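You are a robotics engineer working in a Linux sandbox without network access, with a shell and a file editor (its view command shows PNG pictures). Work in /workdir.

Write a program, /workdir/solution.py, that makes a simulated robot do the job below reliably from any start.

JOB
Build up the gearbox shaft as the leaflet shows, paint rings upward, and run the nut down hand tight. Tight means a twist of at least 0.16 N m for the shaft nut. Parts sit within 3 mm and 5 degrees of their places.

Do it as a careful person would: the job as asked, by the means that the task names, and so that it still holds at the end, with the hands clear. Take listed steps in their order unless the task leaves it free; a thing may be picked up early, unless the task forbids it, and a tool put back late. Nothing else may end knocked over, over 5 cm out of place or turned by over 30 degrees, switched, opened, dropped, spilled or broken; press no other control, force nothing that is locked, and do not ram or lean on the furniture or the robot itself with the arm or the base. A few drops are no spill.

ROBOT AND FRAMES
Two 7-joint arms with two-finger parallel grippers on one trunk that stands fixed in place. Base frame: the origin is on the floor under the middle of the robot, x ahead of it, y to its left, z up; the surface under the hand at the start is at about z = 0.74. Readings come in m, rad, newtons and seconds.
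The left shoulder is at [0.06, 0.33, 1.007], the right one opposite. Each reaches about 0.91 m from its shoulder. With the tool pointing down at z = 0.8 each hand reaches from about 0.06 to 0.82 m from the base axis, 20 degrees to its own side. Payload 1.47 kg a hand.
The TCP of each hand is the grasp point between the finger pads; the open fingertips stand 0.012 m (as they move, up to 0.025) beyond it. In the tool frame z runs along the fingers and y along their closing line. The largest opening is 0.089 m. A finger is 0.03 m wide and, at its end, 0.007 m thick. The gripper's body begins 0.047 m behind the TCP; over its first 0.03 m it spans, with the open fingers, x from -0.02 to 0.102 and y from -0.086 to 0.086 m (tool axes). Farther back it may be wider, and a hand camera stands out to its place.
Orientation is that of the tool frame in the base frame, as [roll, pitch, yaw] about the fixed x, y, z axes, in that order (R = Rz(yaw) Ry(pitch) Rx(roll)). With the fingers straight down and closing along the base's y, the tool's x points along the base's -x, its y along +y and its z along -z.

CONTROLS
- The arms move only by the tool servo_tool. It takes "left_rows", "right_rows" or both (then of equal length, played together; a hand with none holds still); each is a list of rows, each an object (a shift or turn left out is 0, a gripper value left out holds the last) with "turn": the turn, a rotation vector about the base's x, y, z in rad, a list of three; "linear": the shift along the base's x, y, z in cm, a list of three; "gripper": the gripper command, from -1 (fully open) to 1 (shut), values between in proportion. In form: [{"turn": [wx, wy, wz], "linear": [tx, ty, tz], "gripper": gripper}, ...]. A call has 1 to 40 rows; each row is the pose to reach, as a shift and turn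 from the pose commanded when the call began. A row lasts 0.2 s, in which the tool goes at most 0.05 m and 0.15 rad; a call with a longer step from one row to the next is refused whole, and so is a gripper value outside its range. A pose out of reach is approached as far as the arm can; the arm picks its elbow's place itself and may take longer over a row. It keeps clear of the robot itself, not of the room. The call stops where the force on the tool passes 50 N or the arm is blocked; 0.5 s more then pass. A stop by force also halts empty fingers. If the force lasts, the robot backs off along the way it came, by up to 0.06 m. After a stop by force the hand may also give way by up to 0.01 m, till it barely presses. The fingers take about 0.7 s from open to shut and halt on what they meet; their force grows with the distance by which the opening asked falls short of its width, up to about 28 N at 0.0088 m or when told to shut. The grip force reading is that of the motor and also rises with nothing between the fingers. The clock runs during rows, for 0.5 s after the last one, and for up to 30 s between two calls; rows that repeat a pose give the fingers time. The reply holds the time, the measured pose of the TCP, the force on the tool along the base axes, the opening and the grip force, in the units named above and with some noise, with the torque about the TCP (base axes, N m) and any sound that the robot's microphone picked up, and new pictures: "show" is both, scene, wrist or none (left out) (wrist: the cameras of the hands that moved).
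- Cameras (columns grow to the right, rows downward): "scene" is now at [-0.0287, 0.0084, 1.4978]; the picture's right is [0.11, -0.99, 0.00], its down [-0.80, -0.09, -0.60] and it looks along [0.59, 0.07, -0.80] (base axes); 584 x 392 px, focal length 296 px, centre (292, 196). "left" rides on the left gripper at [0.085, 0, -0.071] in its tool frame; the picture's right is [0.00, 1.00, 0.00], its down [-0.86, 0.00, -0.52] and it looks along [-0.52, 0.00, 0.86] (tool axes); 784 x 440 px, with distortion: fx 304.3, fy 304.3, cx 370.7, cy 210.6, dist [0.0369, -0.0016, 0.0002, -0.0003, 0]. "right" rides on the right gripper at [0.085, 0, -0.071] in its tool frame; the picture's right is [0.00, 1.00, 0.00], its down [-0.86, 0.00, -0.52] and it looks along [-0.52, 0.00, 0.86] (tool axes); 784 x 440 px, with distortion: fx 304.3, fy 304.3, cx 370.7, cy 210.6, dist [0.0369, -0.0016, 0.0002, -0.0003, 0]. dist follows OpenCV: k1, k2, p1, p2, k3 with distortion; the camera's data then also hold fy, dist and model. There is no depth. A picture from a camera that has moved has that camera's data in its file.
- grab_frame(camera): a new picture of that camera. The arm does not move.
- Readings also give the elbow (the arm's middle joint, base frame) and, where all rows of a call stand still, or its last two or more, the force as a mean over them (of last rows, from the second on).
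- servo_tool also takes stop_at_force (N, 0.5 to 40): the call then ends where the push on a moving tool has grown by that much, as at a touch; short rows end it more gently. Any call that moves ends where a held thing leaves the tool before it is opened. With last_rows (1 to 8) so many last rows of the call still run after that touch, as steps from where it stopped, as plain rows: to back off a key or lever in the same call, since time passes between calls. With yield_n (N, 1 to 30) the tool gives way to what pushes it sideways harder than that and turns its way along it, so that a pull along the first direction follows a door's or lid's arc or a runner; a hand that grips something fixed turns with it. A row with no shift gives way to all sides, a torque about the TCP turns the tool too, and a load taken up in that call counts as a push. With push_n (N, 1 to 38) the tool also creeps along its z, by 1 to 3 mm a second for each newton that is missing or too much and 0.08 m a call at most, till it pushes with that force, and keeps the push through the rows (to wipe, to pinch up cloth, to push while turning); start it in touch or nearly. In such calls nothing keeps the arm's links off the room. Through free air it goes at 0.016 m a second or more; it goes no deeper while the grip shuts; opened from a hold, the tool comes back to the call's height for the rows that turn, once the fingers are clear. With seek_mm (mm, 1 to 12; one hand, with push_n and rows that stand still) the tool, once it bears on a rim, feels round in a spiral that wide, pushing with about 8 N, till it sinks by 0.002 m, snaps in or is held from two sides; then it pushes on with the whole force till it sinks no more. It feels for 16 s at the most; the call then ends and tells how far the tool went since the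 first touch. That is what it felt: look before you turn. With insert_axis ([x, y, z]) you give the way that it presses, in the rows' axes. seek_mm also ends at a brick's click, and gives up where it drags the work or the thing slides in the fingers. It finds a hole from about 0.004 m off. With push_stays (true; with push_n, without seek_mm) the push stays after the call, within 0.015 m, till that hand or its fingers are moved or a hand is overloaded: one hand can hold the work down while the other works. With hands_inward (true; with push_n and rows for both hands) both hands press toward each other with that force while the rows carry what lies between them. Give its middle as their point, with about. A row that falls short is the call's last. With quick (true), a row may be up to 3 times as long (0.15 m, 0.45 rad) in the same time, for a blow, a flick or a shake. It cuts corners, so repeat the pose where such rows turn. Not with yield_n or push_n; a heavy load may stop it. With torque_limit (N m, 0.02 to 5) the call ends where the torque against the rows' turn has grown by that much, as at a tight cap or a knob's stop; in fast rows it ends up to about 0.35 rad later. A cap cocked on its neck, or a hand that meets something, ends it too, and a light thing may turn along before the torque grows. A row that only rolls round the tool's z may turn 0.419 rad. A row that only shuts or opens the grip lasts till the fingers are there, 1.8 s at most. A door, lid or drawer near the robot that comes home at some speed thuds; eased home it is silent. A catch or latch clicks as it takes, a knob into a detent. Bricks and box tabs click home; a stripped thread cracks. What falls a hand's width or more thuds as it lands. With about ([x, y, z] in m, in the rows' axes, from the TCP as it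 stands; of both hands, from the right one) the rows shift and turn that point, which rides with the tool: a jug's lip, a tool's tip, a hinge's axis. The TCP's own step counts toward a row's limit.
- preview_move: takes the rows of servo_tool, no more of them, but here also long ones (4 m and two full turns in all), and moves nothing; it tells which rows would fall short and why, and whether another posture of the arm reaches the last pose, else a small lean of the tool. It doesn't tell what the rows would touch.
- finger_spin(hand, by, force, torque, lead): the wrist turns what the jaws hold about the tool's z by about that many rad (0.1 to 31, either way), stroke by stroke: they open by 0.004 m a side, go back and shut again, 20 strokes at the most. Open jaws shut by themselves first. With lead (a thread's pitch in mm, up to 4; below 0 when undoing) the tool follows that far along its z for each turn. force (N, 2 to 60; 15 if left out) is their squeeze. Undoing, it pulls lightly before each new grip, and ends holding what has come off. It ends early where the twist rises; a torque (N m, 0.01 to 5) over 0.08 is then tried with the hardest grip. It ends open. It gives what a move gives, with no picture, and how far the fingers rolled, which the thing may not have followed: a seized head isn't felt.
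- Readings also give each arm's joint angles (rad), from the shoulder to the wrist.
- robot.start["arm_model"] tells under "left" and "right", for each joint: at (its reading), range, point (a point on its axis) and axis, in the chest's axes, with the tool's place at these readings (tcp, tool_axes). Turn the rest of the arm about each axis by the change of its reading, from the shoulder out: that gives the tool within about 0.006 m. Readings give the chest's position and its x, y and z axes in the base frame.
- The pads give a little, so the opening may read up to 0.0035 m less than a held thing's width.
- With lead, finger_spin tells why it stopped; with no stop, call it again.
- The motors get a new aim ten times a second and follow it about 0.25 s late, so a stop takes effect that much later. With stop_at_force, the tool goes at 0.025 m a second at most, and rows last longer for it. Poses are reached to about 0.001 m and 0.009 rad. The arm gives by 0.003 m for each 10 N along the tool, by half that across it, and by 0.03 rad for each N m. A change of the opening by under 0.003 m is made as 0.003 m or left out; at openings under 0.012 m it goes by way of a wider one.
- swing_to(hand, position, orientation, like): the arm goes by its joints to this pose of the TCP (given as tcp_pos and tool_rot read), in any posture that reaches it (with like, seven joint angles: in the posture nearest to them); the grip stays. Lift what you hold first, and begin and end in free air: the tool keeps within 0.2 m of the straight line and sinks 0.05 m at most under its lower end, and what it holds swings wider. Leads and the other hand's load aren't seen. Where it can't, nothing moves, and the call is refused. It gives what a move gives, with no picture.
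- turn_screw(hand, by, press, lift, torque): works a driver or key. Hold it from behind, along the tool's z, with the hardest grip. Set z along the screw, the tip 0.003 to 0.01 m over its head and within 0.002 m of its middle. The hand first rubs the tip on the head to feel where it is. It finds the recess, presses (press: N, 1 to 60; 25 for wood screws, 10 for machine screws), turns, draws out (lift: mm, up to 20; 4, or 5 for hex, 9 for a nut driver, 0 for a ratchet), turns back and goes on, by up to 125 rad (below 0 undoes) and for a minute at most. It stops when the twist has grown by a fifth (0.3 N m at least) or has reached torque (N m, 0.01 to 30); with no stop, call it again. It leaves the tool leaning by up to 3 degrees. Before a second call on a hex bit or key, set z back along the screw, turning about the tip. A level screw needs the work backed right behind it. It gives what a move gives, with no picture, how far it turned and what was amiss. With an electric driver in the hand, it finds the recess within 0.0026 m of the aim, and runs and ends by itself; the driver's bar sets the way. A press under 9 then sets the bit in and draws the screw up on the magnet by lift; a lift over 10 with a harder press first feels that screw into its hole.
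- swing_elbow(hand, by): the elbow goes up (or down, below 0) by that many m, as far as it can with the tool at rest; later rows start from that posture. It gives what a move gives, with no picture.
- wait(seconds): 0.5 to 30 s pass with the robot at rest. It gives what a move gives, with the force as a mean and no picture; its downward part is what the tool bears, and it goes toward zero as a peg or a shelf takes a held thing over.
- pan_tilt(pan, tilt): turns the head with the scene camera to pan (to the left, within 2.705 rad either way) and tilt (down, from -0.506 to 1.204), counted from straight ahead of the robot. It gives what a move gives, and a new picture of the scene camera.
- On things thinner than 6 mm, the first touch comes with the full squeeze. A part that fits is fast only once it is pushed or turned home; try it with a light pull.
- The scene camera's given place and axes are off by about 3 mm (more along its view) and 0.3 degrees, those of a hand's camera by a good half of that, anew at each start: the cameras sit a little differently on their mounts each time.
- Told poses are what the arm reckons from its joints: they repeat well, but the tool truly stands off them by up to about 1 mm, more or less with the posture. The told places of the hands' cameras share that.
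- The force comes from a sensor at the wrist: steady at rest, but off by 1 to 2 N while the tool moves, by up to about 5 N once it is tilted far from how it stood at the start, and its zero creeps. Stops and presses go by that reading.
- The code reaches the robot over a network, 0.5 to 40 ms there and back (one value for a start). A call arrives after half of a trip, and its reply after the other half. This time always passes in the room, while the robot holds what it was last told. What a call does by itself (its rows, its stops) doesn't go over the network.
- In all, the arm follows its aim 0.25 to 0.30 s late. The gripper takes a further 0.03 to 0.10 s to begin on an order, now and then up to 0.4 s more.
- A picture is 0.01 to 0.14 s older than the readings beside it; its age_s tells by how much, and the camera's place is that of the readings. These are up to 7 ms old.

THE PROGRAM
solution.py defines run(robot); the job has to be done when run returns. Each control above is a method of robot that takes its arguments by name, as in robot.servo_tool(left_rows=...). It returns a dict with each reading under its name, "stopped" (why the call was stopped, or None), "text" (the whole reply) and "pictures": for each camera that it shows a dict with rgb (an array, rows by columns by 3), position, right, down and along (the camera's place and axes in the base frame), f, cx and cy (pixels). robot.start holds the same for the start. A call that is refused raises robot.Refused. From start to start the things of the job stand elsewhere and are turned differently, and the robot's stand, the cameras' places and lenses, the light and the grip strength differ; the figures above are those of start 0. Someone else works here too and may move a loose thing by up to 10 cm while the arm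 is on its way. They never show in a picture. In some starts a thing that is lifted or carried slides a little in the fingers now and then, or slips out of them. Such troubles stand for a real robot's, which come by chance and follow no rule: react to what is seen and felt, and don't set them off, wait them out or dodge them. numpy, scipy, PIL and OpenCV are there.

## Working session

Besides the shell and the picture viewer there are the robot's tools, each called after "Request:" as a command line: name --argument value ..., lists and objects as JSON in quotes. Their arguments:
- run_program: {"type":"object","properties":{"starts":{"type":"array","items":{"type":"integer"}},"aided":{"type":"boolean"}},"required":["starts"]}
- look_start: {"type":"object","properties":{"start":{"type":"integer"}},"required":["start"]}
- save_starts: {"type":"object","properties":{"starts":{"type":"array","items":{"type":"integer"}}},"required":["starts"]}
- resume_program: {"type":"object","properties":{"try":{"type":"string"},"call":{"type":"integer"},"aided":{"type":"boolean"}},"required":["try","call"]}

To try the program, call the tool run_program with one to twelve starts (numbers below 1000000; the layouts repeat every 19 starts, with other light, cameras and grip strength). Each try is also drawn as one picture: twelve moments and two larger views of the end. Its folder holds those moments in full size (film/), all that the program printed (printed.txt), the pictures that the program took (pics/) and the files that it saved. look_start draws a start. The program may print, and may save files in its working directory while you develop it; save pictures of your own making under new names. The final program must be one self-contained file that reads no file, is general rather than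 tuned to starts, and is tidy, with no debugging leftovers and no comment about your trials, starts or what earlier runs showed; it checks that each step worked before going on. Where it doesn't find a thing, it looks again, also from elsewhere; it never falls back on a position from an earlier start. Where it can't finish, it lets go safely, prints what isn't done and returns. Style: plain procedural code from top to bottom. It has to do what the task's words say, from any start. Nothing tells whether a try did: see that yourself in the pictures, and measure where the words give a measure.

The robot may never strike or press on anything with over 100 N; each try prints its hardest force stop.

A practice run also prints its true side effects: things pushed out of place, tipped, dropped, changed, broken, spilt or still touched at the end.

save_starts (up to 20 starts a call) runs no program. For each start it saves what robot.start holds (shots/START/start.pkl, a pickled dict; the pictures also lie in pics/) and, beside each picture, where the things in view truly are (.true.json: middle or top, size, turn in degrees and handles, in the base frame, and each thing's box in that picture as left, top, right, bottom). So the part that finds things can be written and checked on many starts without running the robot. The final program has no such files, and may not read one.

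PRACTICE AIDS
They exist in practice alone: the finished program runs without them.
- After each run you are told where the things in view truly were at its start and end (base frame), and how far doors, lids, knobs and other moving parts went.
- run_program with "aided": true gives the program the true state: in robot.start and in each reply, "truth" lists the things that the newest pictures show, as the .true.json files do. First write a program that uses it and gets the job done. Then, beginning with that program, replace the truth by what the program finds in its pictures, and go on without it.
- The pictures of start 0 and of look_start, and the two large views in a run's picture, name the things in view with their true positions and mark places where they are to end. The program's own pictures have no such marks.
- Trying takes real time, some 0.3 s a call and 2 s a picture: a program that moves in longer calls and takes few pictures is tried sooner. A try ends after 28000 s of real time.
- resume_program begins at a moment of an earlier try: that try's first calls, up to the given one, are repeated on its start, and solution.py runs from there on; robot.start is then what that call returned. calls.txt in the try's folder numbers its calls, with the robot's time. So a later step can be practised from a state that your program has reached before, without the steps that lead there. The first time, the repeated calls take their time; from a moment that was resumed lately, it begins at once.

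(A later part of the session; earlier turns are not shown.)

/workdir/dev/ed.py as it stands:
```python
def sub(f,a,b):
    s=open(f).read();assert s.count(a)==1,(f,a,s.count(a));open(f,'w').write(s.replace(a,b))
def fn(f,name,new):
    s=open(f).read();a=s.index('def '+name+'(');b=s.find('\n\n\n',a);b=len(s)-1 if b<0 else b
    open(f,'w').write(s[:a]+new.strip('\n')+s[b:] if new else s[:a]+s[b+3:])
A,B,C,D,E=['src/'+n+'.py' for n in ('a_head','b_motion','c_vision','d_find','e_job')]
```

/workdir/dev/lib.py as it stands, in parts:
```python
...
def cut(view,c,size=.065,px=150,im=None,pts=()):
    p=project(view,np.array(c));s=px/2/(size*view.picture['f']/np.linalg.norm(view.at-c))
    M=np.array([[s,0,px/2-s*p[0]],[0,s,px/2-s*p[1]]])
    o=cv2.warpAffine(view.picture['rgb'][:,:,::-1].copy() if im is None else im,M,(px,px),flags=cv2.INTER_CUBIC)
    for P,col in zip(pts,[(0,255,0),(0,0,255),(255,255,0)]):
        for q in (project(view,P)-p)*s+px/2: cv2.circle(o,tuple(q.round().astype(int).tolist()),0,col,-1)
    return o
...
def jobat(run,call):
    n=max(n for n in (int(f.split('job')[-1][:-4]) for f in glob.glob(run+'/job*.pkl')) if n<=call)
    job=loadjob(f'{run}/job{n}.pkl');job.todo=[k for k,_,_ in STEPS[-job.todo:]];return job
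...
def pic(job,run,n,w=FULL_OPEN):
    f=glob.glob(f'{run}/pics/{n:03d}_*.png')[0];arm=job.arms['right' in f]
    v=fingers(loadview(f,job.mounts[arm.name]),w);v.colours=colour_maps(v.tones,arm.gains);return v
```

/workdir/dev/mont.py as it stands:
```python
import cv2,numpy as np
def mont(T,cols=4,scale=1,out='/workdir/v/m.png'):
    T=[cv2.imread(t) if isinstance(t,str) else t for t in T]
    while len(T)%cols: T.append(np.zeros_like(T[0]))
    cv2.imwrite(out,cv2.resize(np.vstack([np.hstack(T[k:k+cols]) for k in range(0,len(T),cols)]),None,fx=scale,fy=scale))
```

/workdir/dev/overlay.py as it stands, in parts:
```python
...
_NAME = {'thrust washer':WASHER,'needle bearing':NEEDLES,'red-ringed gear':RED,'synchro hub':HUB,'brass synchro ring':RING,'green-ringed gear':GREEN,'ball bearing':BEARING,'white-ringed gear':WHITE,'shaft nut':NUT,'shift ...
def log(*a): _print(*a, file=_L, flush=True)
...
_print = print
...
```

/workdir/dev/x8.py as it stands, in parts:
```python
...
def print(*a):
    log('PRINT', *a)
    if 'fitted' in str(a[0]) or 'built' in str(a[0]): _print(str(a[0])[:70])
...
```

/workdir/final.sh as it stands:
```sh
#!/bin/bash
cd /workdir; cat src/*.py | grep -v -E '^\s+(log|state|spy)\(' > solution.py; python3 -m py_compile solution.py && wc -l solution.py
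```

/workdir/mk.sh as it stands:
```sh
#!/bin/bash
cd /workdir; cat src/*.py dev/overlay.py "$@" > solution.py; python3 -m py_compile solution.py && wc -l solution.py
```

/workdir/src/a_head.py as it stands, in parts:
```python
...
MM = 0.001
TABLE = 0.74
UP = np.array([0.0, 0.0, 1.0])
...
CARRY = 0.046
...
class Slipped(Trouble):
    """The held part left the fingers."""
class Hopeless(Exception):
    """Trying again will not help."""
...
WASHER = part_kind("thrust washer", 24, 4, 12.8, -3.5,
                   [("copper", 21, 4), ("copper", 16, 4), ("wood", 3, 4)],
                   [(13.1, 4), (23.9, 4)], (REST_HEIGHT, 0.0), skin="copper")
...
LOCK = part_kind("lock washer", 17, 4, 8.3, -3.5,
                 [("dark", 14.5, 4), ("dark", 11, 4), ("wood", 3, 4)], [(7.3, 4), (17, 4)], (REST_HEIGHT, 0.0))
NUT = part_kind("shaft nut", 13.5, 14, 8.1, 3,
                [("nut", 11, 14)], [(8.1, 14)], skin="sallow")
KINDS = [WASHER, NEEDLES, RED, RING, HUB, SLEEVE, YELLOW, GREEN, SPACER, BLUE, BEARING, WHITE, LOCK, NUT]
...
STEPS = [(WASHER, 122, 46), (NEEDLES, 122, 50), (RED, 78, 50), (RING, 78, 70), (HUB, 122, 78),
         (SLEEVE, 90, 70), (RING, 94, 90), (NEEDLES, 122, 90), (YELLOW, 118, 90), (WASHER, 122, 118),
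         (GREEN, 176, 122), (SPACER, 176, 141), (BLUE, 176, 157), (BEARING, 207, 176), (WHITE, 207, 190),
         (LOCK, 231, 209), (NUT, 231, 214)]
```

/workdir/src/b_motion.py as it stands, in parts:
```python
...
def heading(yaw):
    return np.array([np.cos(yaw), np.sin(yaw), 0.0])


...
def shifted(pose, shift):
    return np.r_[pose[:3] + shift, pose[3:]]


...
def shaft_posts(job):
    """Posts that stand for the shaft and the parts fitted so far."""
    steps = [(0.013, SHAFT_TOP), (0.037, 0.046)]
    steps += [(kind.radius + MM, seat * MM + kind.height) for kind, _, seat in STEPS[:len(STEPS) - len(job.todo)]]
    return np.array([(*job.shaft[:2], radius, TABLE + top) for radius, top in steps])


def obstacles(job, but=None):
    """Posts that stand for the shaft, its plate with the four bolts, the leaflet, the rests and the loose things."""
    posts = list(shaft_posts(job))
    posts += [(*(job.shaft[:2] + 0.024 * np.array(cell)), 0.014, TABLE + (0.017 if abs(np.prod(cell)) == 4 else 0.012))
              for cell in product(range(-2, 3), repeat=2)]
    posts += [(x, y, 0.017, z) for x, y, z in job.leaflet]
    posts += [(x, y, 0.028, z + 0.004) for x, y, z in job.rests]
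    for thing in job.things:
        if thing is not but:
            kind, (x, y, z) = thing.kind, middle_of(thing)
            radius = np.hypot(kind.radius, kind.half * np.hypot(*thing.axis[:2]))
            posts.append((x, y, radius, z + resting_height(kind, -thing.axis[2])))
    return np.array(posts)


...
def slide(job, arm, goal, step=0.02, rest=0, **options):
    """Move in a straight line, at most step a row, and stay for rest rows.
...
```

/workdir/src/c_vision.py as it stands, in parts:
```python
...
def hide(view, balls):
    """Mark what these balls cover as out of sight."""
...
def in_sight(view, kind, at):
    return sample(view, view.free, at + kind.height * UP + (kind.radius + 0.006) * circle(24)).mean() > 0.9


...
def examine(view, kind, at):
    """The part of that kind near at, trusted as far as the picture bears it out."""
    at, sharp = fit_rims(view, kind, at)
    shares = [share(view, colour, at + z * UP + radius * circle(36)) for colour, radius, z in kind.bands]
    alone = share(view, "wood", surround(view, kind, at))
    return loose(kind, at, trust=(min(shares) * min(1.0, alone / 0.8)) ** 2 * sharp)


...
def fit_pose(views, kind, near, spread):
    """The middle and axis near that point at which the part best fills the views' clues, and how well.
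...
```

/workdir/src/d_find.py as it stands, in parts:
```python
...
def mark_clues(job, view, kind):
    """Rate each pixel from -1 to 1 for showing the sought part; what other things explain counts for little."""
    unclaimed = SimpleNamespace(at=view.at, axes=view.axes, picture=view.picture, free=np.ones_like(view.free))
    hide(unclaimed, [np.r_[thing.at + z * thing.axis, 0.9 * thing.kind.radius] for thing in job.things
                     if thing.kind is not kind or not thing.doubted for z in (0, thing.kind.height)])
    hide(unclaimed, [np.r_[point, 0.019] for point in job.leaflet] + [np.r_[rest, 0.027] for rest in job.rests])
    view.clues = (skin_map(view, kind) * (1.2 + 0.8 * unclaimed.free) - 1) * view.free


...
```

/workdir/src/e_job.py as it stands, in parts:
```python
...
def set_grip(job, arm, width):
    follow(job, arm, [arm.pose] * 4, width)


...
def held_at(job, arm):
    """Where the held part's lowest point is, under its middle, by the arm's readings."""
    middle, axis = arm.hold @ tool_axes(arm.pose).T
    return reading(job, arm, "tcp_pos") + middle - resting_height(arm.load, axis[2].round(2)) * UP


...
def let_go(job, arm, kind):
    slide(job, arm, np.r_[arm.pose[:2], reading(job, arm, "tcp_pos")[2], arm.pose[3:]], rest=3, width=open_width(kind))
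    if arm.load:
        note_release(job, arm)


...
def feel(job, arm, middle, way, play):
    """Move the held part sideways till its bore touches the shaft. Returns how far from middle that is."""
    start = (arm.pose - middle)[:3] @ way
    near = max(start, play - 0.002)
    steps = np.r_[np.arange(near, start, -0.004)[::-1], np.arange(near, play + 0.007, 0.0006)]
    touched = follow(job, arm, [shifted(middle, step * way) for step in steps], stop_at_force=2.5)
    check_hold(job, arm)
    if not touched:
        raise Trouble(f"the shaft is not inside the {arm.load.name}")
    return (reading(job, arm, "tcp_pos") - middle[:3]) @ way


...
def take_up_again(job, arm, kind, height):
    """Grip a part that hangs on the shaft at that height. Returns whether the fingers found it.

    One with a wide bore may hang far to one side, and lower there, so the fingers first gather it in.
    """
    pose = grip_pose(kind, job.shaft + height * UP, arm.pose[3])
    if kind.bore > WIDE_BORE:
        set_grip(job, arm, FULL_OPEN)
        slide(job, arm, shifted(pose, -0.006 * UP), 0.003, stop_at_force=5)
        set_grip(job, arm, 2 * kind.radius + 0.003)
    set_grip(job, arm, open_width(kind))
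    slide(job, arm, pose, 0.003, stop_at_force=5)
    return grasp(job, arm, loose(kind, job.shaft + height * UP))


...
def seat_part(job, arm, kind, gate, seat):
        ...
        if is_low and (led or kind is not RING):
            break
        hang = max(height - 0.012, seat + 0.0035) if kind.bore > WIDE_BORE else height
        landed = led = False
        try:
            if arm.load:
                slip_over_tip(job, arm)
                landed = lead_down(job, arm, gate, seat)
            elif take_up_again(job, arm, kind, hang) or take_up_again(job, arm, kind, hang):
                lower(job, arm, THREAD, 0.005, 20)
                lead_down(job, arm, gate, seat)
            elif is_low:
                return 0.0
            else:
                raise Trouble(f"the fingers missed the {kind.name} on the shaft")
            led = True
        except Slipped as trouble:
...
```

```bash
cd /workdir && cat src/c_vision.py; cat dev/pics.py; cat dev/lib.py
```

```text
# ---------------------------------------------------------------- seeing

def mounted(picture, mount):
    """The camera's place and axes, put right by a small shift and turn along its own axes."""
    axes = np.column_stack([picture["right"], picture["down"], picture["along"]])
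    return picture["position"] + axes @ mount[:3], axes @ Rotation.from_rotvec(mount[3:]).as_matrix()


def colour_maps(tones, gains):
    """For each colour, how well each pixel has it, from 0 to 1. Overexposed pixels have lost their cast already."""
    headroom = ((255 - tones.max(2, keepdims=True) ** 2) / 20).clip(0, 1)
    red, green, blue = np.log(np.float32(gains) ** headroom * tones ** 2 + 8).transpose(2, 0, 1)
    measures = (red - green - 0.6 * (green - blue), green - blue, green)
    return {name: np.exp(-sum(((value - value.clip(*span)) / soft) ** 2
                              for value, span, soft in zip(measures, spans, (0.05, 0.06, 0.2))))
            for name, spans in COLOURS.items()}


def white_balance(views):
    """Gains for a camera's colours that give the bench, which fills the upper middle of those views, its usual hue."""
    patches = [np.array_split(np.array_split(view.tones, 2)[0], 3, axis=1)[1] for view in views]
    gains = BENCH_HUE / np.median(patches, axis=(0, 1, 2)) ** 2
    return gains / gains[1]


def view_of(picture, mount=np.zeros(6), gains=1.0):
    at, axes = mounted(picture, mount)
    tones = np.sqrt(cv2.GaussianBlur(np.asarray(picture["rgb"], np.float32), (0, 0), 0.6))
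    return SimpleNamespace(at=at, axes=axes, picture=picture, tones=tones, colours=colour_maps(tones, gains),
                           free=np.ones(tones.shape[:2], np.float32))


def project(view, points):
    lens = view.picture
    local = (points - view.at) @ view.axes
    flat = (local[..., :2] / local[..., 2:].clip(1e-3)).clip(-2, 2)
    k1, k2 = lens.get("dist", (0, 0))[:2]
    spread = (flat ** 2).sum(-1, keepdims=True)
    return flat * (1 + k1 * spread + k2 * spread ** 2) * lens["f"] + [lens["cx"], lens["cy"]]


def sample(view, image, points):
    """The image's values where those points appear in it."""
    pixels = project(view, points).astype(np.float32).reshape(-1, points.shape[-2], 2)
    return cv2.remap(image, pixels, None, cv2.INTER_LINEAR).reshape(points.shape[:-1] + image.shape[2:])


def hide(view, balls):
    """Mark what these balls cover as out of sight."""
    for ball in balls:
        depth = (ball[:3] - view.at) @ view.axes[:, 2]
        if depth > 3 * ball[3]:
            middle = project(view, ball[:3]).round().astype(int).tolist()
            cv2.circle(view.free, middle, int(1.2 * view.picture["f"] * ball[3] / depth) + 2, 0.0, -1)


def share(view, colour, points):
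    """How much of those points that are in sight has that colour."""
    free = sample(view, view.free, points)
    return (sample(view, view.colours[colour], points) * free).sum(-1) / (free.sum(-1) + 0.1)


def in_sight(view, kind, at):
    return sample(view, view.free, at + kind.height * UP + (kind.radius + 0.006) * circle(24)).mean() > 0.9


def contrast(view, points, normals):
    """How sharply the picture changes across an outline at those points."""
    reach = max(0.0005, 0.8 * np.linalg.norm(points.reshape(-1, 3)[0] - view.at) / view.picture["f"])
    step = sample(view, view.tones, points + reach * normals) - sample(view, view.tones, points - reach * normals)
    return np.sqrt(np.linalg.norm(step, axis=-1))


def fit_rims(view, kind, at, steps=(0.0008, 0.00015)):
    """The place near at where the part's rims fit the picture best, and the contrast of their fainter half."""
    near = circle(48) @ (view.at - at) > 0
    normals, outline = [], []
    for radius, z in kind.rims:
        shown = circle(48)[(z > 0) | (near == (radius > kind.bore + MM))]
        normals += list(shown)
        outline += list(radius * shown + z * UP)
    normals, outline = np.array(normals), np.array(outline)
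    grid = np.array([(x, y, 0) for x in range(-4, 5) for y in range(-4, 5)])
    for step in steps:
        places = at + step * grid
        at = places[contrast(view, places[:, None] + outline, normals).mean(1).argmax()]
    arcs = contrast(view, at + outline, normals).reshape(-1, 6).mean(1)
    return at, np.sort(arcs)[:len(arcs) // 2].mean()


def surround(view, kind, at):
    """Points on the table just outside of the part's outline."""
    toward = view.at - at
    far = (circle(36) @ toward < 0)[:, None]
    return at + (kind.radius + 0.005) * circle(36) + far * kind.height * UP


def examine(view, kind, at):
    """The part of that kind near at, trusted as far as the picture bears it out."""
    at, sharp = fit_rims(view, kind, at)
    shares = [share(view, colour, at + z * UP + radius * circle(36)) for colour, radius, z in kind.bands]
    alone = share(view, "wood", surround(view, kind, at))
    return loose(kind, at, trust=(min(shares) * min(1.0, alone / 0.8)) ** 2 * sharp)


def ring_filter(image, radius):
    size = int(radius) + 2
    x, y = np.mgrid[-size:size + 1, -size:size + 1]
    kernel = (1 - abs(np.hypot(x, y) - radius)).clip(0).astype(np.float32)
    return cv2.filter2D(image, -1, kernel / kernel.sum(), borderType=cv2.BORDER_CONSTANT)


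def detect(view, kinds):
    """The parts of those kinds that lie flat in the picture."""
    rise = view.at[2] - TABLE
    cell = max(rise, 0.17) / 250
    x, y = np.mgrid[-320:321, -320:321] * cell
    rays = np.dstack([x, y, np.full_like(x, -rise)])
    pixels = project(view, view.at + rays).astype(np.float32)
    flat = {name: cv2.remap(image * view.free, pixels, None, cv2.INTER_LINEAR) for name, image in view.colours.items()}
    found = []
    for kind in kinds:
        colour, radius, z = kind.bands[0]
        for level in kind.levels if rise < 0.22 else kind.levels[:1]:
            scale = (rise - level - z) / rise
            likely = (ring_filter(flat[colour], radius / scale / cell)
                      * ring_filter(flat["wood"], (kind.radius + 0.008) / scale / cell))
            peaks = np.argwhere((likely > 0.2) & (likely == cv2.dilate(likely, np.ones((15, 15)))))
            for i, j in sorted(peaks, key=lambda peak: -likely[tuple(peak)])[:5]:
                at = view.at + scale * rays[i, j] - z * UP
                if np.hypot(*rays[i, j, :2]) < max(1.1 * rise, 0.17) and in_sight(view, kind, at):
                    found.append(examine(view, kind, at))
    kept = []
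    for thing in sorted(found, key=lambda thing: -thing.trust):
        if thing.trust > 0.5 and all(gap(thing, other) > -0.012 for other in kept):
            kept.append(thing)
    return kept


def gap(a, b):
    return np.linalg.norm(a.at[:2] - b.at[:2]) - a.kind.radius - b.kind.radius


def sighting(arm, view, thing):
    """The ray on which that camera saw the middle of the thing's rims."""
    point = thing.at + thing.kind.rims[:, 1].mean() * UP
    return SimpleNamespace(arm=arm, picture=view.picture, ray=(point - view.at) @ view.axes, z=point[2])


def sighted_places(sightings, mounts):
    """Where the rays meet the thing's level, their weights, and the place that they agree on."""
    places = []
    for seen in sightings:
        at, axes = mounted(seen.picture, mounts[seen.arm.name])
        ray = axes @ seen.ray
        places.append(at[:2] + ray[:2] * (seen.z - at[2]) / ray[2])
    weights = np.array([1 / (0.0003 + 0.004 * seen.ray @ seen.ray) for seen in sightings])
    return np.array(places), weights, np.average(places, 0, weights ** 2)


def calibrate(job):
    """Find how the hand cameras sit, so that all views of a thing agree."""
    spread = np.tile([0.002, 0.002, 0.003, 0.003, 0.003, 0.003], 2)

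    def misfit(guess):
        mounts = dict(zip(HANDS, (guess * spread).reshape(2, 6)))
        errors = [guess / 2]
        for thing in job.things:
            places, weights, agreed = sighted_places(thing.sightings, mounts)
            errors.append(((places - agreed) * weights[:, None]).ravel())
        return np.concatenate(errors)

    job.mounts = dict(zip(HANDS, (least_squares(misfit, np.zeros(12), loss="soft_l1").x * spread).reshape(2, 6)))
    for thing in job.things:
        thing.at[:2] = sighted_places(thing.sightings, job.mounts)[2]


def nut_angle(view, thing):
    """The way that one of the nut's flats faces."""
    angles = np.radians(np.arange(60))
    normals = np.array([[heading(angle + side * np.pi / 3) for side in np.arange(6).repeat(7)] for angle in angles])
    along = np.cross(UP, normals) * np.tile(np.linspace(-0.007, 0.007, 7), 6)[:, None]
    points = thing.at + NUT.height * UP + NUT.radius * normals + along
    return angles[ndimage.gaussian_filter1d(contrast(view, points, normals).mean(1), 2, mode="wrap").argmax()]


def tube_cover(eyes, rays, axes, radius, bore, half):
    """For each eye, counted from the middle of a tube with that axis, which rays meet its face and which any of it."""
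    height, slope, along = (eyes * axes).sum(1)[:, None], axes @ rays.T + 1e-7, eyes @ rays.T
    enters, leaves = (-(height + side * np.sign(slope) * half) / slope for side in (1, -1))
    nearest = ((height * slope - along) / (1.00001 - slope ** 2)).clip(enters, leaves)
    first, least, last = ((eyes ** 2).sum(1)[:, None] + t * (2 * along + t) - (height + t * slope) ** 2
                          for t in (enters, nearest, leaves))
    return np.array([(first < radius ** 2) & (first > bore ** 2),
                     (least < radius ** 2) & (np.maximum(first, last) > bore ** 2)])


def silhouettes(kind, view, points, middles, axes):
    """For each pose of the part, which of those points its faces cover in the picture, and which its walls."""
    rays = np.float32((points - view.at) / np.linalg.norm(points - view.at, axis=1)[:, None])
    eyes, axes = np.float32(view.at - middles), np.float32(axes)
    cover = tube_cover(eyes, rays, axes, kind.radius + (-0.001 if kind.is_gear else 0.0002), kind.bore, kind.half)
    if kind.is_gear:
        eyes = eyes - (kind.height / 2 - kind.waist) * axes
        cover |= tube_cover(eyes, rays, axes, kind.bore + GEAR_HUB, kind.bore, kind.height / 2)
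    return cover[0], cover[1] & ~cover[0]


def skin_map(view, kind):
    """How much each pixel looks like such a part rather than the table. Glare has no sharp edge near it."""
    light, wood = np.log(view.tones[..., 1] ** 2 + 8), view.colours["wood"] + 0.001
    light = light - cv2.blur(light * wood, (121, 121)) / cv2.blur(wood, (121, 121))
    maps = [view.colours[kind.skin], view.colours[kind.bands[0][0]] * kind.is_gear, (light - 0.35) / 0.2,
            (-light - 0.8) / 0.3 * (kind.skin == "metal") - 3 * view.colours["plate"]]
    edges = cv2.morphologyEx(view.tones, cv2.MORPH_GRADIENT, np.ones((3, 3))).max(2)
    return np.max(maps, axis=0).clip(0, 1) * (cv2.dilate(edges, np.ones((41, 41))) > 1.5)


def fit_pose(views, kind, near, spread):
    """The middle and axis near that point at which the part best fills the views' clues, and how well.

    Steep surfaces of metal mirror the table, so they are excused for looking like it.
    """
    grid = np.mgrid[-1:1:44j, -1:1:44j].reshape(2, -1).T * (kind.radius + 0.012 + spread)
    windows = [near + grid @ across(view.at - near) for view in views]
    clues = np.concatenate([sample(view, view.clues, window) for view, window in zip(views, windows)])
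    excused = (clues.clip(-0.2) - clues) * (kind.skin == "metal")
    chance = np.random.default_rng(0)
    middles, axes = np.tile(near, (50, 1)), np.tile([UP, -UP, *circle(8)], (5, 1))
    for scale in 0.7 ** np.arange(11):
        noise = chance.normal(0, scale, (2, 700, 3)) * (np.arange(700) >= 50)[:, None]
        middles, axes = np.tile(middles, (14, 1)) + spread * noise[0] / 2, np.tile(axes, (14, 1)) + noise[1]
        axes /= np.linalg.norm(axes, axis=1)[:, None]
        lowest = np.minimum(resting_height(kind, axes[:, 2]), resting_height(kind, -axes[:, 2]))
        middles[:, 2] = middles[:, 2].clip(TABLE - MM + lowest)
        faces, walls = np.dstack([silhouettes(kind, view, window, middles, axes)
                                  for view, window in zip(views, windows)])
        level = axes[:, 2] ** 2
        gains = (faces | walls) @ clues + level * (walls @ excused) + (1 - level) * (faces @ excused)
        best = np.argsort(-gains)[:50]
        middles, axes = middles[best], axes[best]
    return middles[0], axes[0], gains[best[0]] / max((faces | walls)[best[0]].sum(), 1)


def paint_vote(view, kind, middle, axis):
    """Above 0 where the picture speaks for the gear's paint ring facing along axis, below 0 where against."""
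    facing = axis @ unit(view.at - middle)
    colour, radius, _ = kind.bands[0]
    spokes = circle(36)[:, :2] @ across(axis)
    face = middle + np.sign(facing) * kind.half * axis
    rings = face + np.linspace(kind.bore + 0.003, radius, 6)[:, None, None] * spokes
    stands_out = np.median(np.ptp(sample(view, view.tones, rings), axis=0).max(1)) > 1.5
    return facing * (stands_out * share(view, colour, rings[-1]) - 0.25)


def unexplained(view, kind, plate):
    """Points on the bench round the plate where the view's clues fit a lone part of that kind, and how well."""
    cell = 0.002
    x, y = np.mgrid[BENCH_FRONT + 0.015:0.42:cell, -0.57:0.57:cell]
    points = plate + np.dstack([x, y, np.full_like(x, 0.012)])
    clues, size = sample(view, view.clues, points).clip(0), int(2 * kind.radius / cell)
    likely = cv2.blur(clues, (size, size)) - 1.5 * ring_filter(clues, (kind.radius + 0.012) / cell)
    likely = cv2.GaussianBlur(likely, (0, 0), 2)
    peaks = (likely > 0.12) & (likely == cv2.dilate(likely, np.ones((size, size))))
    peaks &= np.linalg.norm(points - view.at, axis=2) < 0.45
    hits = [(point, fit_pose([view], kind, point, 0.015)[2]) for point in points[peaks]]
    return sorted(hits, key=lambda hit: -hit[1])
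import sys,cv2,numpy as np,glob
T=[]
for a in sys.argv[1:]:
    d,ns=a.split(':')
    for n in ns.split(','):
        f=glob.glob(f'runs/{d}/pics/{int(n):03d}_*.png')[0]; im=cv2.imread(f)[:, 150:590]
        cv2.putText(im,d.split('start')[-1]+':'+n,(4,20),0,0.7,(0,0,255),2); T.append(cv2.resize(im,(380,380)))
while len(T)%4: T.append(np.zeros_like(T[0]))
cv2.imwrite('v/m.png',np.vstack([np.hstack(T[k:k+4]) for k in range(0,len(T),4)]))
import sys,pickle,time,glob
sys.path.insert(0,'/workdir/dev')
from mont import mont
for f in sorted(glob.glob('/workdir/src/*.py')): exec(compile(open(f).read(),f,'exec'))
np.set_printoptions(precision=2,suppress=True,linewidth=200)
NAME={'thrust washer':WASHER,'needle bearing':NEEDLES,'red-ringed gear':RED,'synchro hub':HUB,'brass synchro ring':RING,'green-ringed gear':GREEN,'ball bearing':BEARING,'white-ringed gear':WHITE,'nut':NUT,'shaft nut':NUT,'shift sleeve':SLEEVE,'yellow-ringed gear':YELLOW,'spacer tube':SPACER,'blue-ringed gear':BLUE,'dark lock washer':LOCK}
def mkview(p,mount=np.zeros(6)):
    v=view_of(p,mount);b=hand_balls(p['width']);b[:,:3]=p['tcp']+b[:,:3]@p['axes'].T;hide(v,b);return v
import json,re
def mounts_of(run):
    l=[l for l in open(run+'/log.txt') if 'mounts' in l][0]
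    v=[np.array(x.split(),float)*MM for x in re.findall(r'\[([^\]]*)\]',l)]
    return {'left':v[1],'right':v[2]}
def loadview(f,mount=None):
    p=json.load(open(f[:-4]+'.json'));p={k:(np.array(v) if isinstance(v,list) else v) for k,v in p.items()};p['rgb']=cv2.imread(f)[:,:,::-1].copy()
    if mount is None: mount=mounts_of(f.split('/pics/')[0]).get(f[:-4].split('_')[-1],np.zeros(6))
    return view_of(p,mount)
def crop(view,at,rims,others=(),half=80,z=4,gain=1.0):
    c=project(view,at+np.array(rims)[:,1].mean()*UP).round().astype(int)
    im=cv2.copyMakeBorder(view.picture['rgb'][:,:,::-1],300,300,300,300,cv2.BORDER_CONSTANT)[c[1]+300-half:c[1]+300+half,c[0]+300-half:c[0]+300+half]
    im=cv2.resize((im*gain).clip(0,255).astype(np.uint8),None,fx=z,fy=z,interpolation=cv2.INTER_CUBIC)
    for a,col in zip([at,*others],[(0,0,255),(0,255,0),(255,0,0)]):
        for r,h in rims:
            for p in (project(view,a+h*UP+r*circle(48))-c+half+.5)*z-.5: cv2.circle(im,tuple(p.round().astype(int).tolist()),1,col,-1)
    return im
def log(*a): pass
def loadjob(f):
    job = SimpleNamespace(**pickle.load(open(f, 'rb')))
    job.things = [SimpleNamespace(**dict(t, kind=[k for k in KINDS if k.name == t['kind']][0])) for t in job.things]
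    return job
KN={k.name:k for k in KINDS}
def loaddrop(f,search=True):
    d=pickle.load(open(f,'rb'));job=SimpleNamespace(**pickle.loads(d['job']))
    job.things=[SimpleNamespace(**dict(t,kind=KN[t['kind']])) for t in job.things]
    for t in job.things: t.axis=getattr(t,'axis',UP)
    job.todo=[k for k,_,s in STEPS if s*MM+k.height>job.stack+1e-6]
    def mk(v):
        view=view_of(dict(v['picture'],rgb=cv2.imdecode(v['picture']['rgb'],1)),job.mounts[v['arm'].name])
        hide(view, arm_balls(v['arm'], v['arm'].pose, v['width']))
        hide(view, [np.r_[point, 0.014] for point in job.leaflet if point[2] > TABLE + 0.04])
        hide(view, [np.r_[job.shaft + z * UP, 0.035 if z < job.stack else 0.016] for z in np.arange(0.02, 0.24, 0.01)])
        view.arm=v['arm'];return view
    return job,KN[d['kind']],d['truth'],[mk(v) for v in d['search']] if search else [],[mk(v) for v in d['views']]
def cut(view,c,size=.065,px=150,im=None,pts=()):
    p=project(view,np.array(c));s=px/2/(size*view.picture['f']/np.linalg.norm(view.at-c))
    M=np.array([[s,0,px/2-s*p[0]],[0,s,px/2-s*p[1]]])
    o=cv2.warpAffine(view.picture['rgb'][:,:,::-1].copy() if im is None else im,M,(px,px),flags=cv2.INTER_CUBIC)
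    for P,col in zip(pts,[(0,255,0),(0,0,255),(255,255,0)]):
        for q in (project(view,P)-p)*s+px/2: cv2.circle(o,tuple(q.round().astype(int).tolist()),0,col,-1)
    return o
def dropfiles(odd=True):
    F=sorted(glob.glob('/workdir/runs/*/drop*.pkl'));R=[]
    for f in F:
        d=pickle.load(open(f,'rb'));T=d['truth']
        if d['views'] and (odd is None or odd==(T['tilt']>1 or T['foot_top_z'][0]>.742)): R.append(f)
    return R
def inspections(run):
    """(kind name, est middle, call, true tilt, true centre err, views files) for each logged inspection"""
    L=open(run+'/log.txt').read().split('\n');R=[]
    shaft=np.array(re.findall(r'\[([^\]]*)\]',[l for l in L if 'mounts' in l][0])[0].split(),float)*MM
    pics=sorted((int(f.split('/')[-1].split('_')[0]),f) for f in glob.glob(run+'/pics/*.png'))[3:]
    calls=[int(l.split()[0]) for l in open(run+'/calls.txt') if 'grab_frame' in l or 'pan_tilt' in l]
    if len(calls)!=len(pics): print('pics/calls',len(pics),len(calls))
    pics=[(n,f) for n,(_,f) in zip(calls,pics) if 'scene' not in f]
    for a,b in zip(L,L[1:]):
        m=re.match(r'inspect ([a-z ]+) (\d) \[(.*?)\] \[(.*?)\]',a)
        if m:
            call=int(b.split('call ')[1]);fs=[f for n,f in pics if n<=call][-int(m[2]):]
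            t=re.search(r'true (\d+) err \[(.*?)\]',b)
            R.append(SimpleNamespace(run=run,kind=KN[m[1]],mid=shaft+np.array(m[3].split(),float)*MM,axis=unit(np.array(m[4].split(),float)),call=call,files=fs,tilt=t and int(t[1]),err=t and np.array(t[2].split(),float),none='none' in b,shaft=shaft))
    return R
def fullview(f,job):
    view=loadview(f);p=view.picture;y=p['right'];z=-0.52*p['down']+0.854*p['along'];x=np.cross(y,z);A=np.column_stack([x,y,z]);tcp=p['position']-A@CAMERA
    b=hand_balls(FULL_OPEN);b[:,:3]=tcp+b[:,:3]@A.T;hide(view,b)
    hide(view, [np.r_[point, 0.014] for point in job.leaflet if point[2] > TABLE + 0.04])
    hide(view, [np.array([x, y, z, np.clip(radius, 0.016, 0.035)]) for x, y, radius, top in shaft_posts(job) for z in np.arange(TABLE + 0.02, top, 0.01)])
    return view
def jobat(run,call):
    n=max(n for n in (int(f.split('job')[-1][:-4]) for f in glob.glob(run+'/job*.pkl')) if n<=call)
    job=loadjob(f'{run}/job{n}.pkl');job.todo=[k for k,_,_ in STEPS[-job.todo:]];return job
def samples(runs):
    """loaders of (tag, job, kind, views, true centre or None, true tilt, start)"""
    S=[]
    for f in dropfiles(None):
        def ld(f=f):
            job,kind,T,_,V=loaddrop(f,False);return f[14:-4],job,kind,V,np.array(T['centre']),T['tilt'],np.r_[T['centre'][:2],TABLE+.012]+[.004,-.005,0]
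        S.append(ld)
    for run in runs:
        for I in inspections(run):
            if I.err is None and (not I.none or (I.mid-I.shaft)[0]<-.25) or I.err is not None and abs(I.err).max()>19: continue
            def ld(I=I):
                job=jobat(I.run,I.call);I.mid,I.shaft=I.mid+job.shaft-I.shaft,job.shaft;job.things=[t for t in job.things if t.kind is not I.kind or job.todo.count(I.kind)>1 and np.linalg.norm(t.at-I.mid)>.03]
                c=None
                if I.err is not None:
                    L=open(I.run+'/log.txt').read();t=int(re.search(r'tilt (\d+) true[^\n]*call %d\n'%I.call,L)[1]);m=I.mid.copy()
                    a=I.axis*(1 if (I.axis[2]>0)==(t<90) else -1)
                    if t in (0,180):
                        a=np.sign(a[2])*UP;m[2]=min((TABLE+l+resting_height(I.kind,a[2]) for l in I.kind.levels),key=lambda z:abs(z-m[2]))
                    c=m+(I.kind.height/2-I.kind.waist)*a-I.err*MM
                return f'{I.run[5:]}:{I.call}',job,I.kind,[fullview(f,job) for f in I.files],c,I.tilt,np.r_[I.mid[:2],TABLE+.012]+[.004,-.005,0]
            S.append(ld)
    return S
def fingers(v,w=FULL_OPEN):
    R=v.axes@np.array([[0,1,0],[-.856,0,-.517],[-.517,0,.856]]);tcp=v.at-R@CAMERA
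    b=hand_balls(w);b[:,:3]=tcp+b[:,:3]@R.T;hide(v,b);return v
def resurvey(run):
    arms=[SimpleNamespace(name=n,side=s,shoulder=np.array([0.06,0.33*s,1.007]),load=None) for n,s in HANDS.items()]
    job=SimpleNamespace(arms=arms,todo=[k for k,_,_ in STEPS],things=[],rests=[],felt=[],passed_over=[],mounts={n:np.zeros(6) for n in HANDS})
    for arm in arms:
        V=[fingers(loadview(f,np.zeros(6))) for f in sorted(glob.glob(run+f'/pics/0*_{arm.name}.png'))[1:10]]
        arm.gains=white_balance(V[:4])
        for v in V: v.colours=colour_maps(v.tones,arm.gains);take_note(job,arm,v)
    calibrate(job);return job
def pic(job,run,n,w=FULL_OPEN):
    f=glob.glob(f'{run}/pics/{n:03d}_*.png')[0];arm=job.arms['right' in f]
    v=fingers(loadview(f,job.mounts[arm.name]),w);v.colours=colour_maps(v.tones,arm.gains);return v
```

```bash
cd /workdir && cat > /tmp/a.py <<'EOF'
exec(open('dev/lib.py').read())
run='runs/041_start15'
job=jobat(run,60)
print([(t.kind.name,((t.at-job.shaft)/MM).round().tolist(),round(t.trust,1)) for t in job.things if t.kind in (WASHER,LOCK,NUT)], len(job.things), job.rests)
print([k.name for k in KINDS if [t.kind for t in job.things].count(k)<job.todo.count(k)])
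c=job.shaft+np.array([-183,-152.7,14])*MM
T=[];U=[]
for n in (65,69,86,89,93,96,102,106):
    v=pic(job,run,n);T.append(cut(v,c,.05,190))
    job.rests=[c-2*MM*UP];job.things=[t for t in job.things if np.linalg.norm(t.at-c)>.02]
    mark_clues(job,v,WASHER);U.append(cut(v,c,.05,190,im=np.dstack([((v.clues+1)*127).astype(np.uint8)]*3)))
    print(n,round(examine(v,WASHER,c-2*MM*UP).trust,2))
cv2.imwrite('v/m.png',np.vstack([np.hstack(T),np.hstack(U)]))
EOF
python3 /tmp/a.py
```

```text
[('shaft nut', [-194.0, -222.0, 0.0], np.float64(7.8)), ('lock washer', [-116.0, -291.0, 12.0], np.float64(6.4)), ('thrust washer', [-184.0, -152.0, 12.0], np.float64(3.6)), ('thrust washer', [-125.0, 151.0, 12.0], np.float64(3.6))] 16 []
['synchro ring']
65 1.38
69 0.0
86 1.07
89 1.15
93 1.07
96 0.0
102 1.3
106 0.0
```

View /workdir/v/m.png

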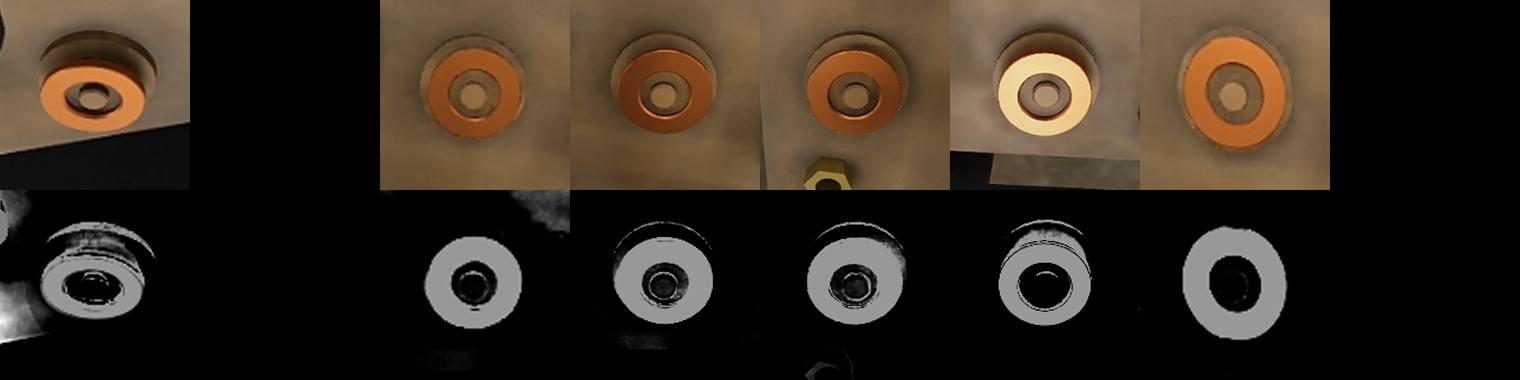

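```bash
cd /workdir && cat > /tmp/a.py <<'EOF'
exec(open('dev/lib.py').read())
from multiprocessing import Pool
def one(run):
    R=[];ims=[]
    calls=[int(l.split()[0]) for l in open(run+'/calls.txt') if 'grab_frame' in l or 'pan_tilt' in l]
    pics=sorted((int(f.split('/')[-1].split('_')[0]),f) for f in glob.glob(run+'/pics/*.png'))[3:]
    if len(calls)!=len(pics): return run,[],[]
    for call,(n,f) in zip(calls,pics):
        if 'scene' in f or call<90: continue
        job=jobat(run,call)
        if not job.rests: continue
        v=pic(job,run,n);rests=job.rests;job.rests=[]
        hide(v, [np.array([x, y, z, np.clip(radius, 0.016, 0.035)]) for x, y, radius, top in shaft_posts(job) for z in np.arange(TABLE + 0.02, top, 0.01)])
        for r in rests:
            if in_sight(v,WASHER,r) and np.linalg.norm(r-v.at)<.36 and (v.at-r)[2]>.6*np.linalg.norm(r-v.at) and len(R)<6:
                m=[]
                for kind in (WASHER,LOCK):
                    mark_clues(job,v,kind);m.append(round(float(fit_pose([v],kind,r,.015)[2]),2))
                    if len(R)==0: ims.append(cut(v,r,.05,110,im=np.dstack([((v.clues+1)*127).astype(np.uint8)]*3)))
                if len(R)==0: ims.append(cut(v,r,.05,110))
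                R.append(m)
    return run,R,ims
with Pool(6) as p: O=p.map(one,sorted(glob.glob('runs/038_*')+glob.glob('runs/03[23]_*')))
for run,R,_ in O: print(run,R)
cv2.imwrite('v/m.png',np.hstack([np.vstack(i) for _,_,i in O if i]))
EOF
nproc; time python3 /tmp/a.py
```

```text
2multiprocessing.pool.RemoteTraceback: 
"""
Traceback (most recent call last):
  File "/tmp/a.py", line 12, in one
    v=pic(job,run,n);rests=job.rests;job.rests=[]
  File "<string>", line 116, in pic
AttributeError: 'types.SimpleNamespace' object has no attribute 'gains'
"""

The above exception was the direct cause of the following exception:

Traceback (most recent call last):
  File "/tmp/a.py", line 23, in <module>
    with Pool(6) as p: O=p.map(one,sorted(glob.glob('runs/038_*')+glob.glob('runs/03[23]_*')))
                         ~~~~~^^^^^^^^^^^^^^^^^^^^^^^^^^^^^^^^^^^^^^^^^^^^^^^^^^^^^^^^^^^^^^^^
AttributeError: 'types.SimpleNamespace' object has no attribute 'gains'

real	1m9.790s
user	1m55.650s
sys	0m4.652s
```

View /workdir/v/m.png

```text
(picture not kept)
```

```bash
cd /workdir && sed -i "s/runs\/03\[23\]_\*/runs\/04[01]_*/; s/Pool(6)/Pool(2)/" /tmp/a.py && time python3 /tmp/a.py
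```

```text
runs/038_start119 [[0.17, 0.28], [-0.64, -0.86], [0.11, -0.69], [-1.0, -0.55], [-1.0, -0.41], [-0.88, -0.91]]
runs/038_start120 [[-0.84, -0.55], [-0.26, 0.0], [0.07, -0.53], [0.13, -0.57], [-0.15, -0.59], [-0.46, 0.87]]
runs/038_start121 [[-0.62, -0.65], [0.21, -0.54], [-0.05, -0.64], [-0.13, -0.62], [-0.5, -0.65]]
runs/038_start122 [[-0.02, -0.48]]
runs/038_start123 [[0.07, -0.44], [-0.16, -0.61], [-0.58, -0.66], [0.4, 0.61]]
runs/038_start124 [[0.09, -0.42]]
runs/038_start125 []
runs/038_start126 [[0.16, 0.0], [0.16, -0.57]]
runs/038_start127 [[-0.29, -0.68], [-0.11, -0.53]]
runs/038_start128 [[0.0, 0.0], [-0.09, 0.0], [-0.89, -0.91], [-0.47, -0.72], [-0.98, -1.0], [-0.83, -0.89]]
runs/038_start129 [[-0.25, -0.61]]
runs/038_start135 [[-0.52, 0.97]]
runs/040_start11 [[-0.78, 0.0], [-1.0, -0.2], [-0.99, -0.71], [0.08, -0.5], [-1.0, -0.8]]
runs/040_start15 [[-0.89, -0.96], [-0.93, -0.97], [-0.78, -0.62], [-0.67, -0.71], [-0.73, -0.61]]
runs/040_start2 [[-0.09, 0.0]]
runs/040_start5 []
runs/041_start11 [[0.46, 0.5], [0.0, 0.04]]
runs/041_start15 []
runs/041_start2 [[0.04, 0.87], [-1.0, -0.79]]
runs/041_start5 [[-0.54, -0.9]]
real	1m5.447s
user	2m4.216s
sys	0m3.376s
```

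View /workdir/v/m.png

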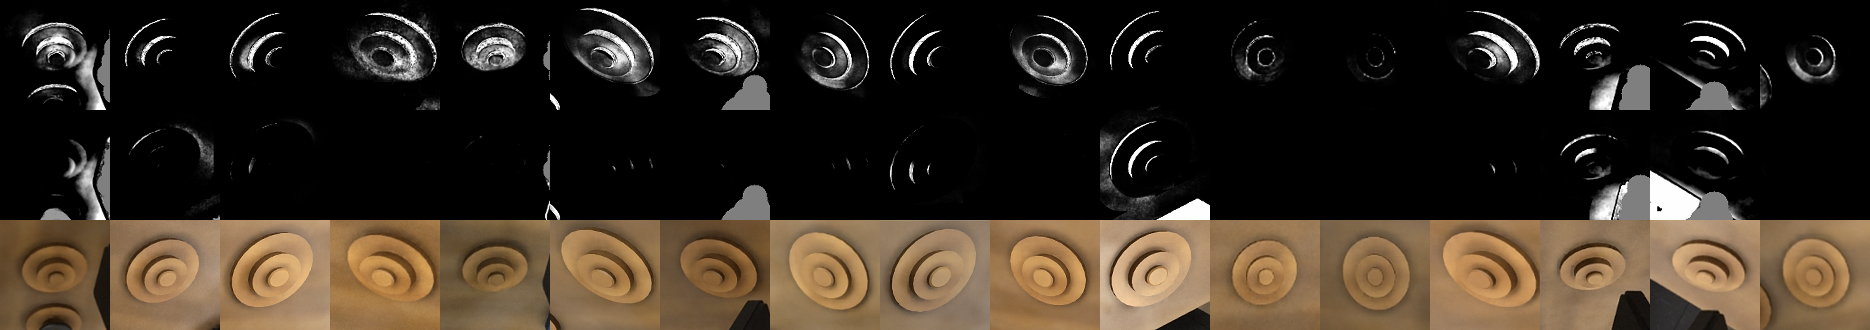

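```bash
cd /workdir && cat > /tmp/e.py <<'EOF'
exec(open('dev/ed.py').read())
sub(C,'''def hide(view, balls):
    """Mark what these balls cover as out of sight."""''','''def hide(view, balls, weight=0.0):
    """Mark what these balls cover as out of sight, or as counting with that weight."""''')
sub(C,'''ball[3] / depth) + 2, 0.0, -1)''','''ball[3] / depth) + 2, weight, -1)''')
sub(D,'''    hide(unclaimed, [np.r_[thing.at + z''','''    hide(unclaimed, [np.r_[rest, 0.027] for rest in job.rests], 0.6)
    hide(unclaimed, [np.r_[thing.at + z''')
sub(D,''' + [np.r_[rest, 0.027] for rest in job.rests])''',''')''')
sub(B,'''for x, y, z in job.rests]''','''for x, y, z in job.rests if not but or np.linalg.norm(but.at - [x, y, z]) > 0.009]''')
sub(B,'''    posts += [(x, y, 0.028, z + 0.004) for x, y, z in job.rests if not but''','''    posts += [(x, y, 0.028, z + 0.004) for x, y, z in job.rests
              if not but''')
sub(E,'''np.arange(near, play + 0.007, 0.0006)]''','''np.arange(near, play + max(0.007, play), 0.0006)]''')
sub(E,'''        slide(job, arm, shifted(pose, -0.006 * UP), 0.003, stop_at_force=5)
        set_grip(job, arm, 2 * kind.radius + 0.003)
''','''        slide(job, arm, shifted(pose, -0.0045 * UP), 0.003, stop_at_force=5)
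        set_grip(job, arm, 2 * kind.radius - 0.004)
''')
sub(E,'''or take_up_again(job, arm, kind, hang):''','''or take_up_again(job, arm, kind, hang - 0.0025):''')
EOF
python3 /tmp/e.py; cat dev/x5.py; sed -n '/^def pick/,/^def lower/p' src/e_job.py | tail -12; grep -h SLIP runs/03[0-8]*/log.txt | sed -E 's/ ng left.*| w the.*//; s/ +/ /g' | tail -50 | tr '\n' ';'
```

```text
# practice: lets parts fall from the high part of the carry
_RNG = np.random.default_rng(int(time.time()))
_DROPPED = set(); SHARE = 0.6
_go = go_to_shaft
def spy(job, arm, tag):
    if tag != 'over' or not arm.load: return
    r = job.robot.grab_frame(camera='scene'); at = held_at(job, arm)
    for t in r.get('truth') or []:
        if _NAME.get(t['name']) is arm.load and np.linalg.norm(t['centre'] - at) < .05: log('   spy over off', (np.array(t['centre']) - at - arm.load.height / 2 * UP) / MM, 'tilt', t['tilt'])
def go_to_shaft(job, arm, kind):
    first = len(job.todo) not in _DROPPED; _DROPPED.add(len(job.todo))
    if not (first and arm.load and _RNG.random() < (0.9 if kind.is_gear else SHARE * (kind is not SPACER))): return _go(job, arm, kind)
    goal = over_shaft(job, arm, arm.load)[0]
    posts = obstacles(job); W = opening(job, arm)
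    for poses in low_routes(job, arm, goal):
        if all(in_reach(arm, p) and clearance(arm_balls(arm, p, W), posts) > .007 for p in poses) and can_follow(job, arm, poses): break
    else: return _go(job, arm, kind)
    d = np.array([np.linalg.norm(p[:3] - goal[:3]) for p in poses])
    k = max(0, int(np.argmax(d < _RNG.uniform(0.05, 0.16))) - 1); k0 = max(0, k - 6)
    if k0 and follow(job, arm, poses[:k0]): check_hold(job, arm); raise Trouble('drop failed')
    rows = rows_for(arm, poses[k0:k + 4]); rows[k - k0]['gripper'] = -1.0
    job.reply = job.robot.servo_tool(**{arm.name + '_rows': rows + rows[-1:] * 3}); take_stock(job, arm)
    log('DROP', kind.name, (held_at(job, arm) - job.shaft) / MM, 'call', job.robot.n)
    job.last_seen = np.r_[arm.pose[:2], TABLE]; arm.load = None; _save(job)
    raise Slipped('dropped')
_inspect = inspect
def inspect(job, thing, *a):
    ok = _inspect(job, thing, *a)
    T = [t for t in job.robot.truth or [] if _NAME.get(t['name']) is thing.kind and np.linalg.norm(t['centre'] - thing.at) < .06]
    log('   ->', ok, 'tilt', round(np.degrees(np.arccos(thing.axis[2]))), *(['true', T[0]['tilt'], 'err', (thing.at + thing.kind.height / 2 * thing.axis - T[0]['centre']) / MM] if T else ['none' if job.robot.truth else '?']), 'call', job.robot.n)
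    return ok
def print(*a):
    log('PRINT', *a)
    if 'fitted' in str(a[0]) or 'built' in str(a[0]): _print(str(a[0])[:70])

_do1 = do_step
def do_step(job, *a):
    job.n0 = job.robot.n; _do1(job, *a)
_locate = locate
def locate(job, kind):
    if job.robot.n - getattr(job, 'n0', job.robot.n) > 300: raise Hopeless('practice cut')
    return _locate(job, kind)
    if not grasp(job, arm, thing):
        slide(job, arm, shifted(pose, HOVER * UP))
        raise Trouble(f"the fingers missed the {kind.name}")
    forget(job, thing)
    if REST_HEIGHT in kind.levels and thing.axis[2] > 0.9 and thing.at[2] > TABLE + REST_HEIGHT / 2:
        job.rests.append(thing.at)
    follow(job, arm, [shifted(arm.pose, part * CARRY * UP) for part in (0.08, 0.2, 0.4, 0.7, 1)])
    check_hold(job, arm)
    return arm


def lower(job, arm, height, step, force):
SLIP needle bearing [-90.63 184.04 45.71] 164.3;SLIP needle bearing [ 77.36 134.57 46.11] 1207.4;SLIP synchro ring [ -67.5 -428.1 45.69] 548.8;SLIP synchro hub [-160.35 0. 12.12] 644.6;SLIP yellow gear [ 38.48 -240.69 46.5 ] 1142.3;SLIP spacer tube [-80.83 0.59 243.4 ] 1563.4;SLIP red gear [ 2.58 19.07 242.5 ] 510.6;SLIP synchro hub [129.5 46.81 36. ] 762.4;SLIP yellow gear [ -0.05 -115.43 112.79] 1517.5;SLIP thrust washer [ -55.37 -148.79 56.8 ] 101.4;SLIP needle bearing [117.69 -1.06 45.9 ] 465.1;SLIP shaft nut [ 7.56 -125.58 46.4 ] 2864.2;SLIP red gear [ 81.98 215.05 46. ] 478.1;SLIP synchro hub [-31.99 308.76 46.8 ] 751.2;SLIP spacer tube [-100.58 -57.43 112.61] 1894.7;SLIP white gear [-115.59 0.85 71.9 ] 2839.2;SLIP shaft nut [ -18.17 -119.01 48.74] 3066.6;SLIP thrust washer [-118.54 -38.72 5.29] 185.6;SLIP green gear [-35.12 142.93 46.8 ] 1666.8;SLIP synchro hub [ -0.13 115.56 48.07] 326.8;SLIP synchro ring [ -0.21 0.25 239.2 ]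 280.7;SLIP synchro ring [ 14.56 -2.58 214.79] 288.6;
```

```bash
cd /workdir && cat > dev/x9.py <<'EOF'
# practice: lets washers fall back on their rests
_RNG = np.random.default_rng(int(time.time()))
STEPS[:] = [(WASHER, 122, 46), (WASHER, 122, 50), (LOCK, 231, 207)] + [s for s in STEPS if s[0] not in (WASHER, LOCK)]
_N = {}
def spy(*a): pass
_go = go_to_shaft
def go_to_shaft(job, arm, kind):
    n = _N[len(job.todo)] = _N.get(len(job.todo), 0) + 1
    if not arm.load or n > 3 or held_at(job, arm)[2] < TABLE + CARRY + .006: return _go(job, arm, kind)
    slide(job, arm, shifted(arm.pose, _RNG.uniform(.005 * (n - 1), .006 * n) * heading(_RNG.uniform(0, 7)) - _RNG.uniform(0, .035) * UP))
    log('DROP', kind.name, (held_at(job, arm) - job.rests[-1]) / MM, 'call', job.robot.n)
    let_go(job, arm, kind); slide(job, arm, shifted(arm.pose, .03 * UP))
    raise Slipped('dropped')
_inspect = inspect
def inspect(job, thing, *a):
    ok = _inspect(job, thing, *a)
    T = [t for t in job.robot.truth or [] if _NAME.get(t['name']) is thing.kind and np.linalg.norm(t['centre'] - thing.at) < .06]
    log('   ->', ok, 'tilt', round(np.degrees(np.arccos(thing.axis[2]))), *(['true', T[0]['tilt'], 'err', (thing.at + thing.kind.height / 2 * thing.axis - T[0]['centre']) / MM] if T else ['none' if job.robot.truth else '?']), 'call', job.robot.n)
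    return ok
def print(*a):
    log('PRINT', *a)
    if 'fitted' in str(a[0]) or 'built' in str(a[0]): _print(str(a[0])[:50])
_do1 = do_step
def do_step(job, *a):
    if len(job.todo) <= 14: raise Hopeless('cut')
    job.n0 = job.robot.n; _do1(job, *a)
_locate = locate
def locate(job, kind):
    if job.robot.n - getattr(job, 'n0', job.robot.n) > 400: raise Hopeless('practice cut')
    return _locate(job, kind)
_run2 = run
def run(robot):
    _run2(robot)
    import os, sys; sys.stdout.flush(); os._exit(3)
EOF
./final.sh && python3 dev/lint.py; ./mk.sh dev/x9.py; python3 dev/lint.py
```

```text
1592 solution.py
unused globals set() long []
1708 solution.py
unused spy {'a'}
undefined run {'sys', 'os'}
unused globals {'_load'} long 
```

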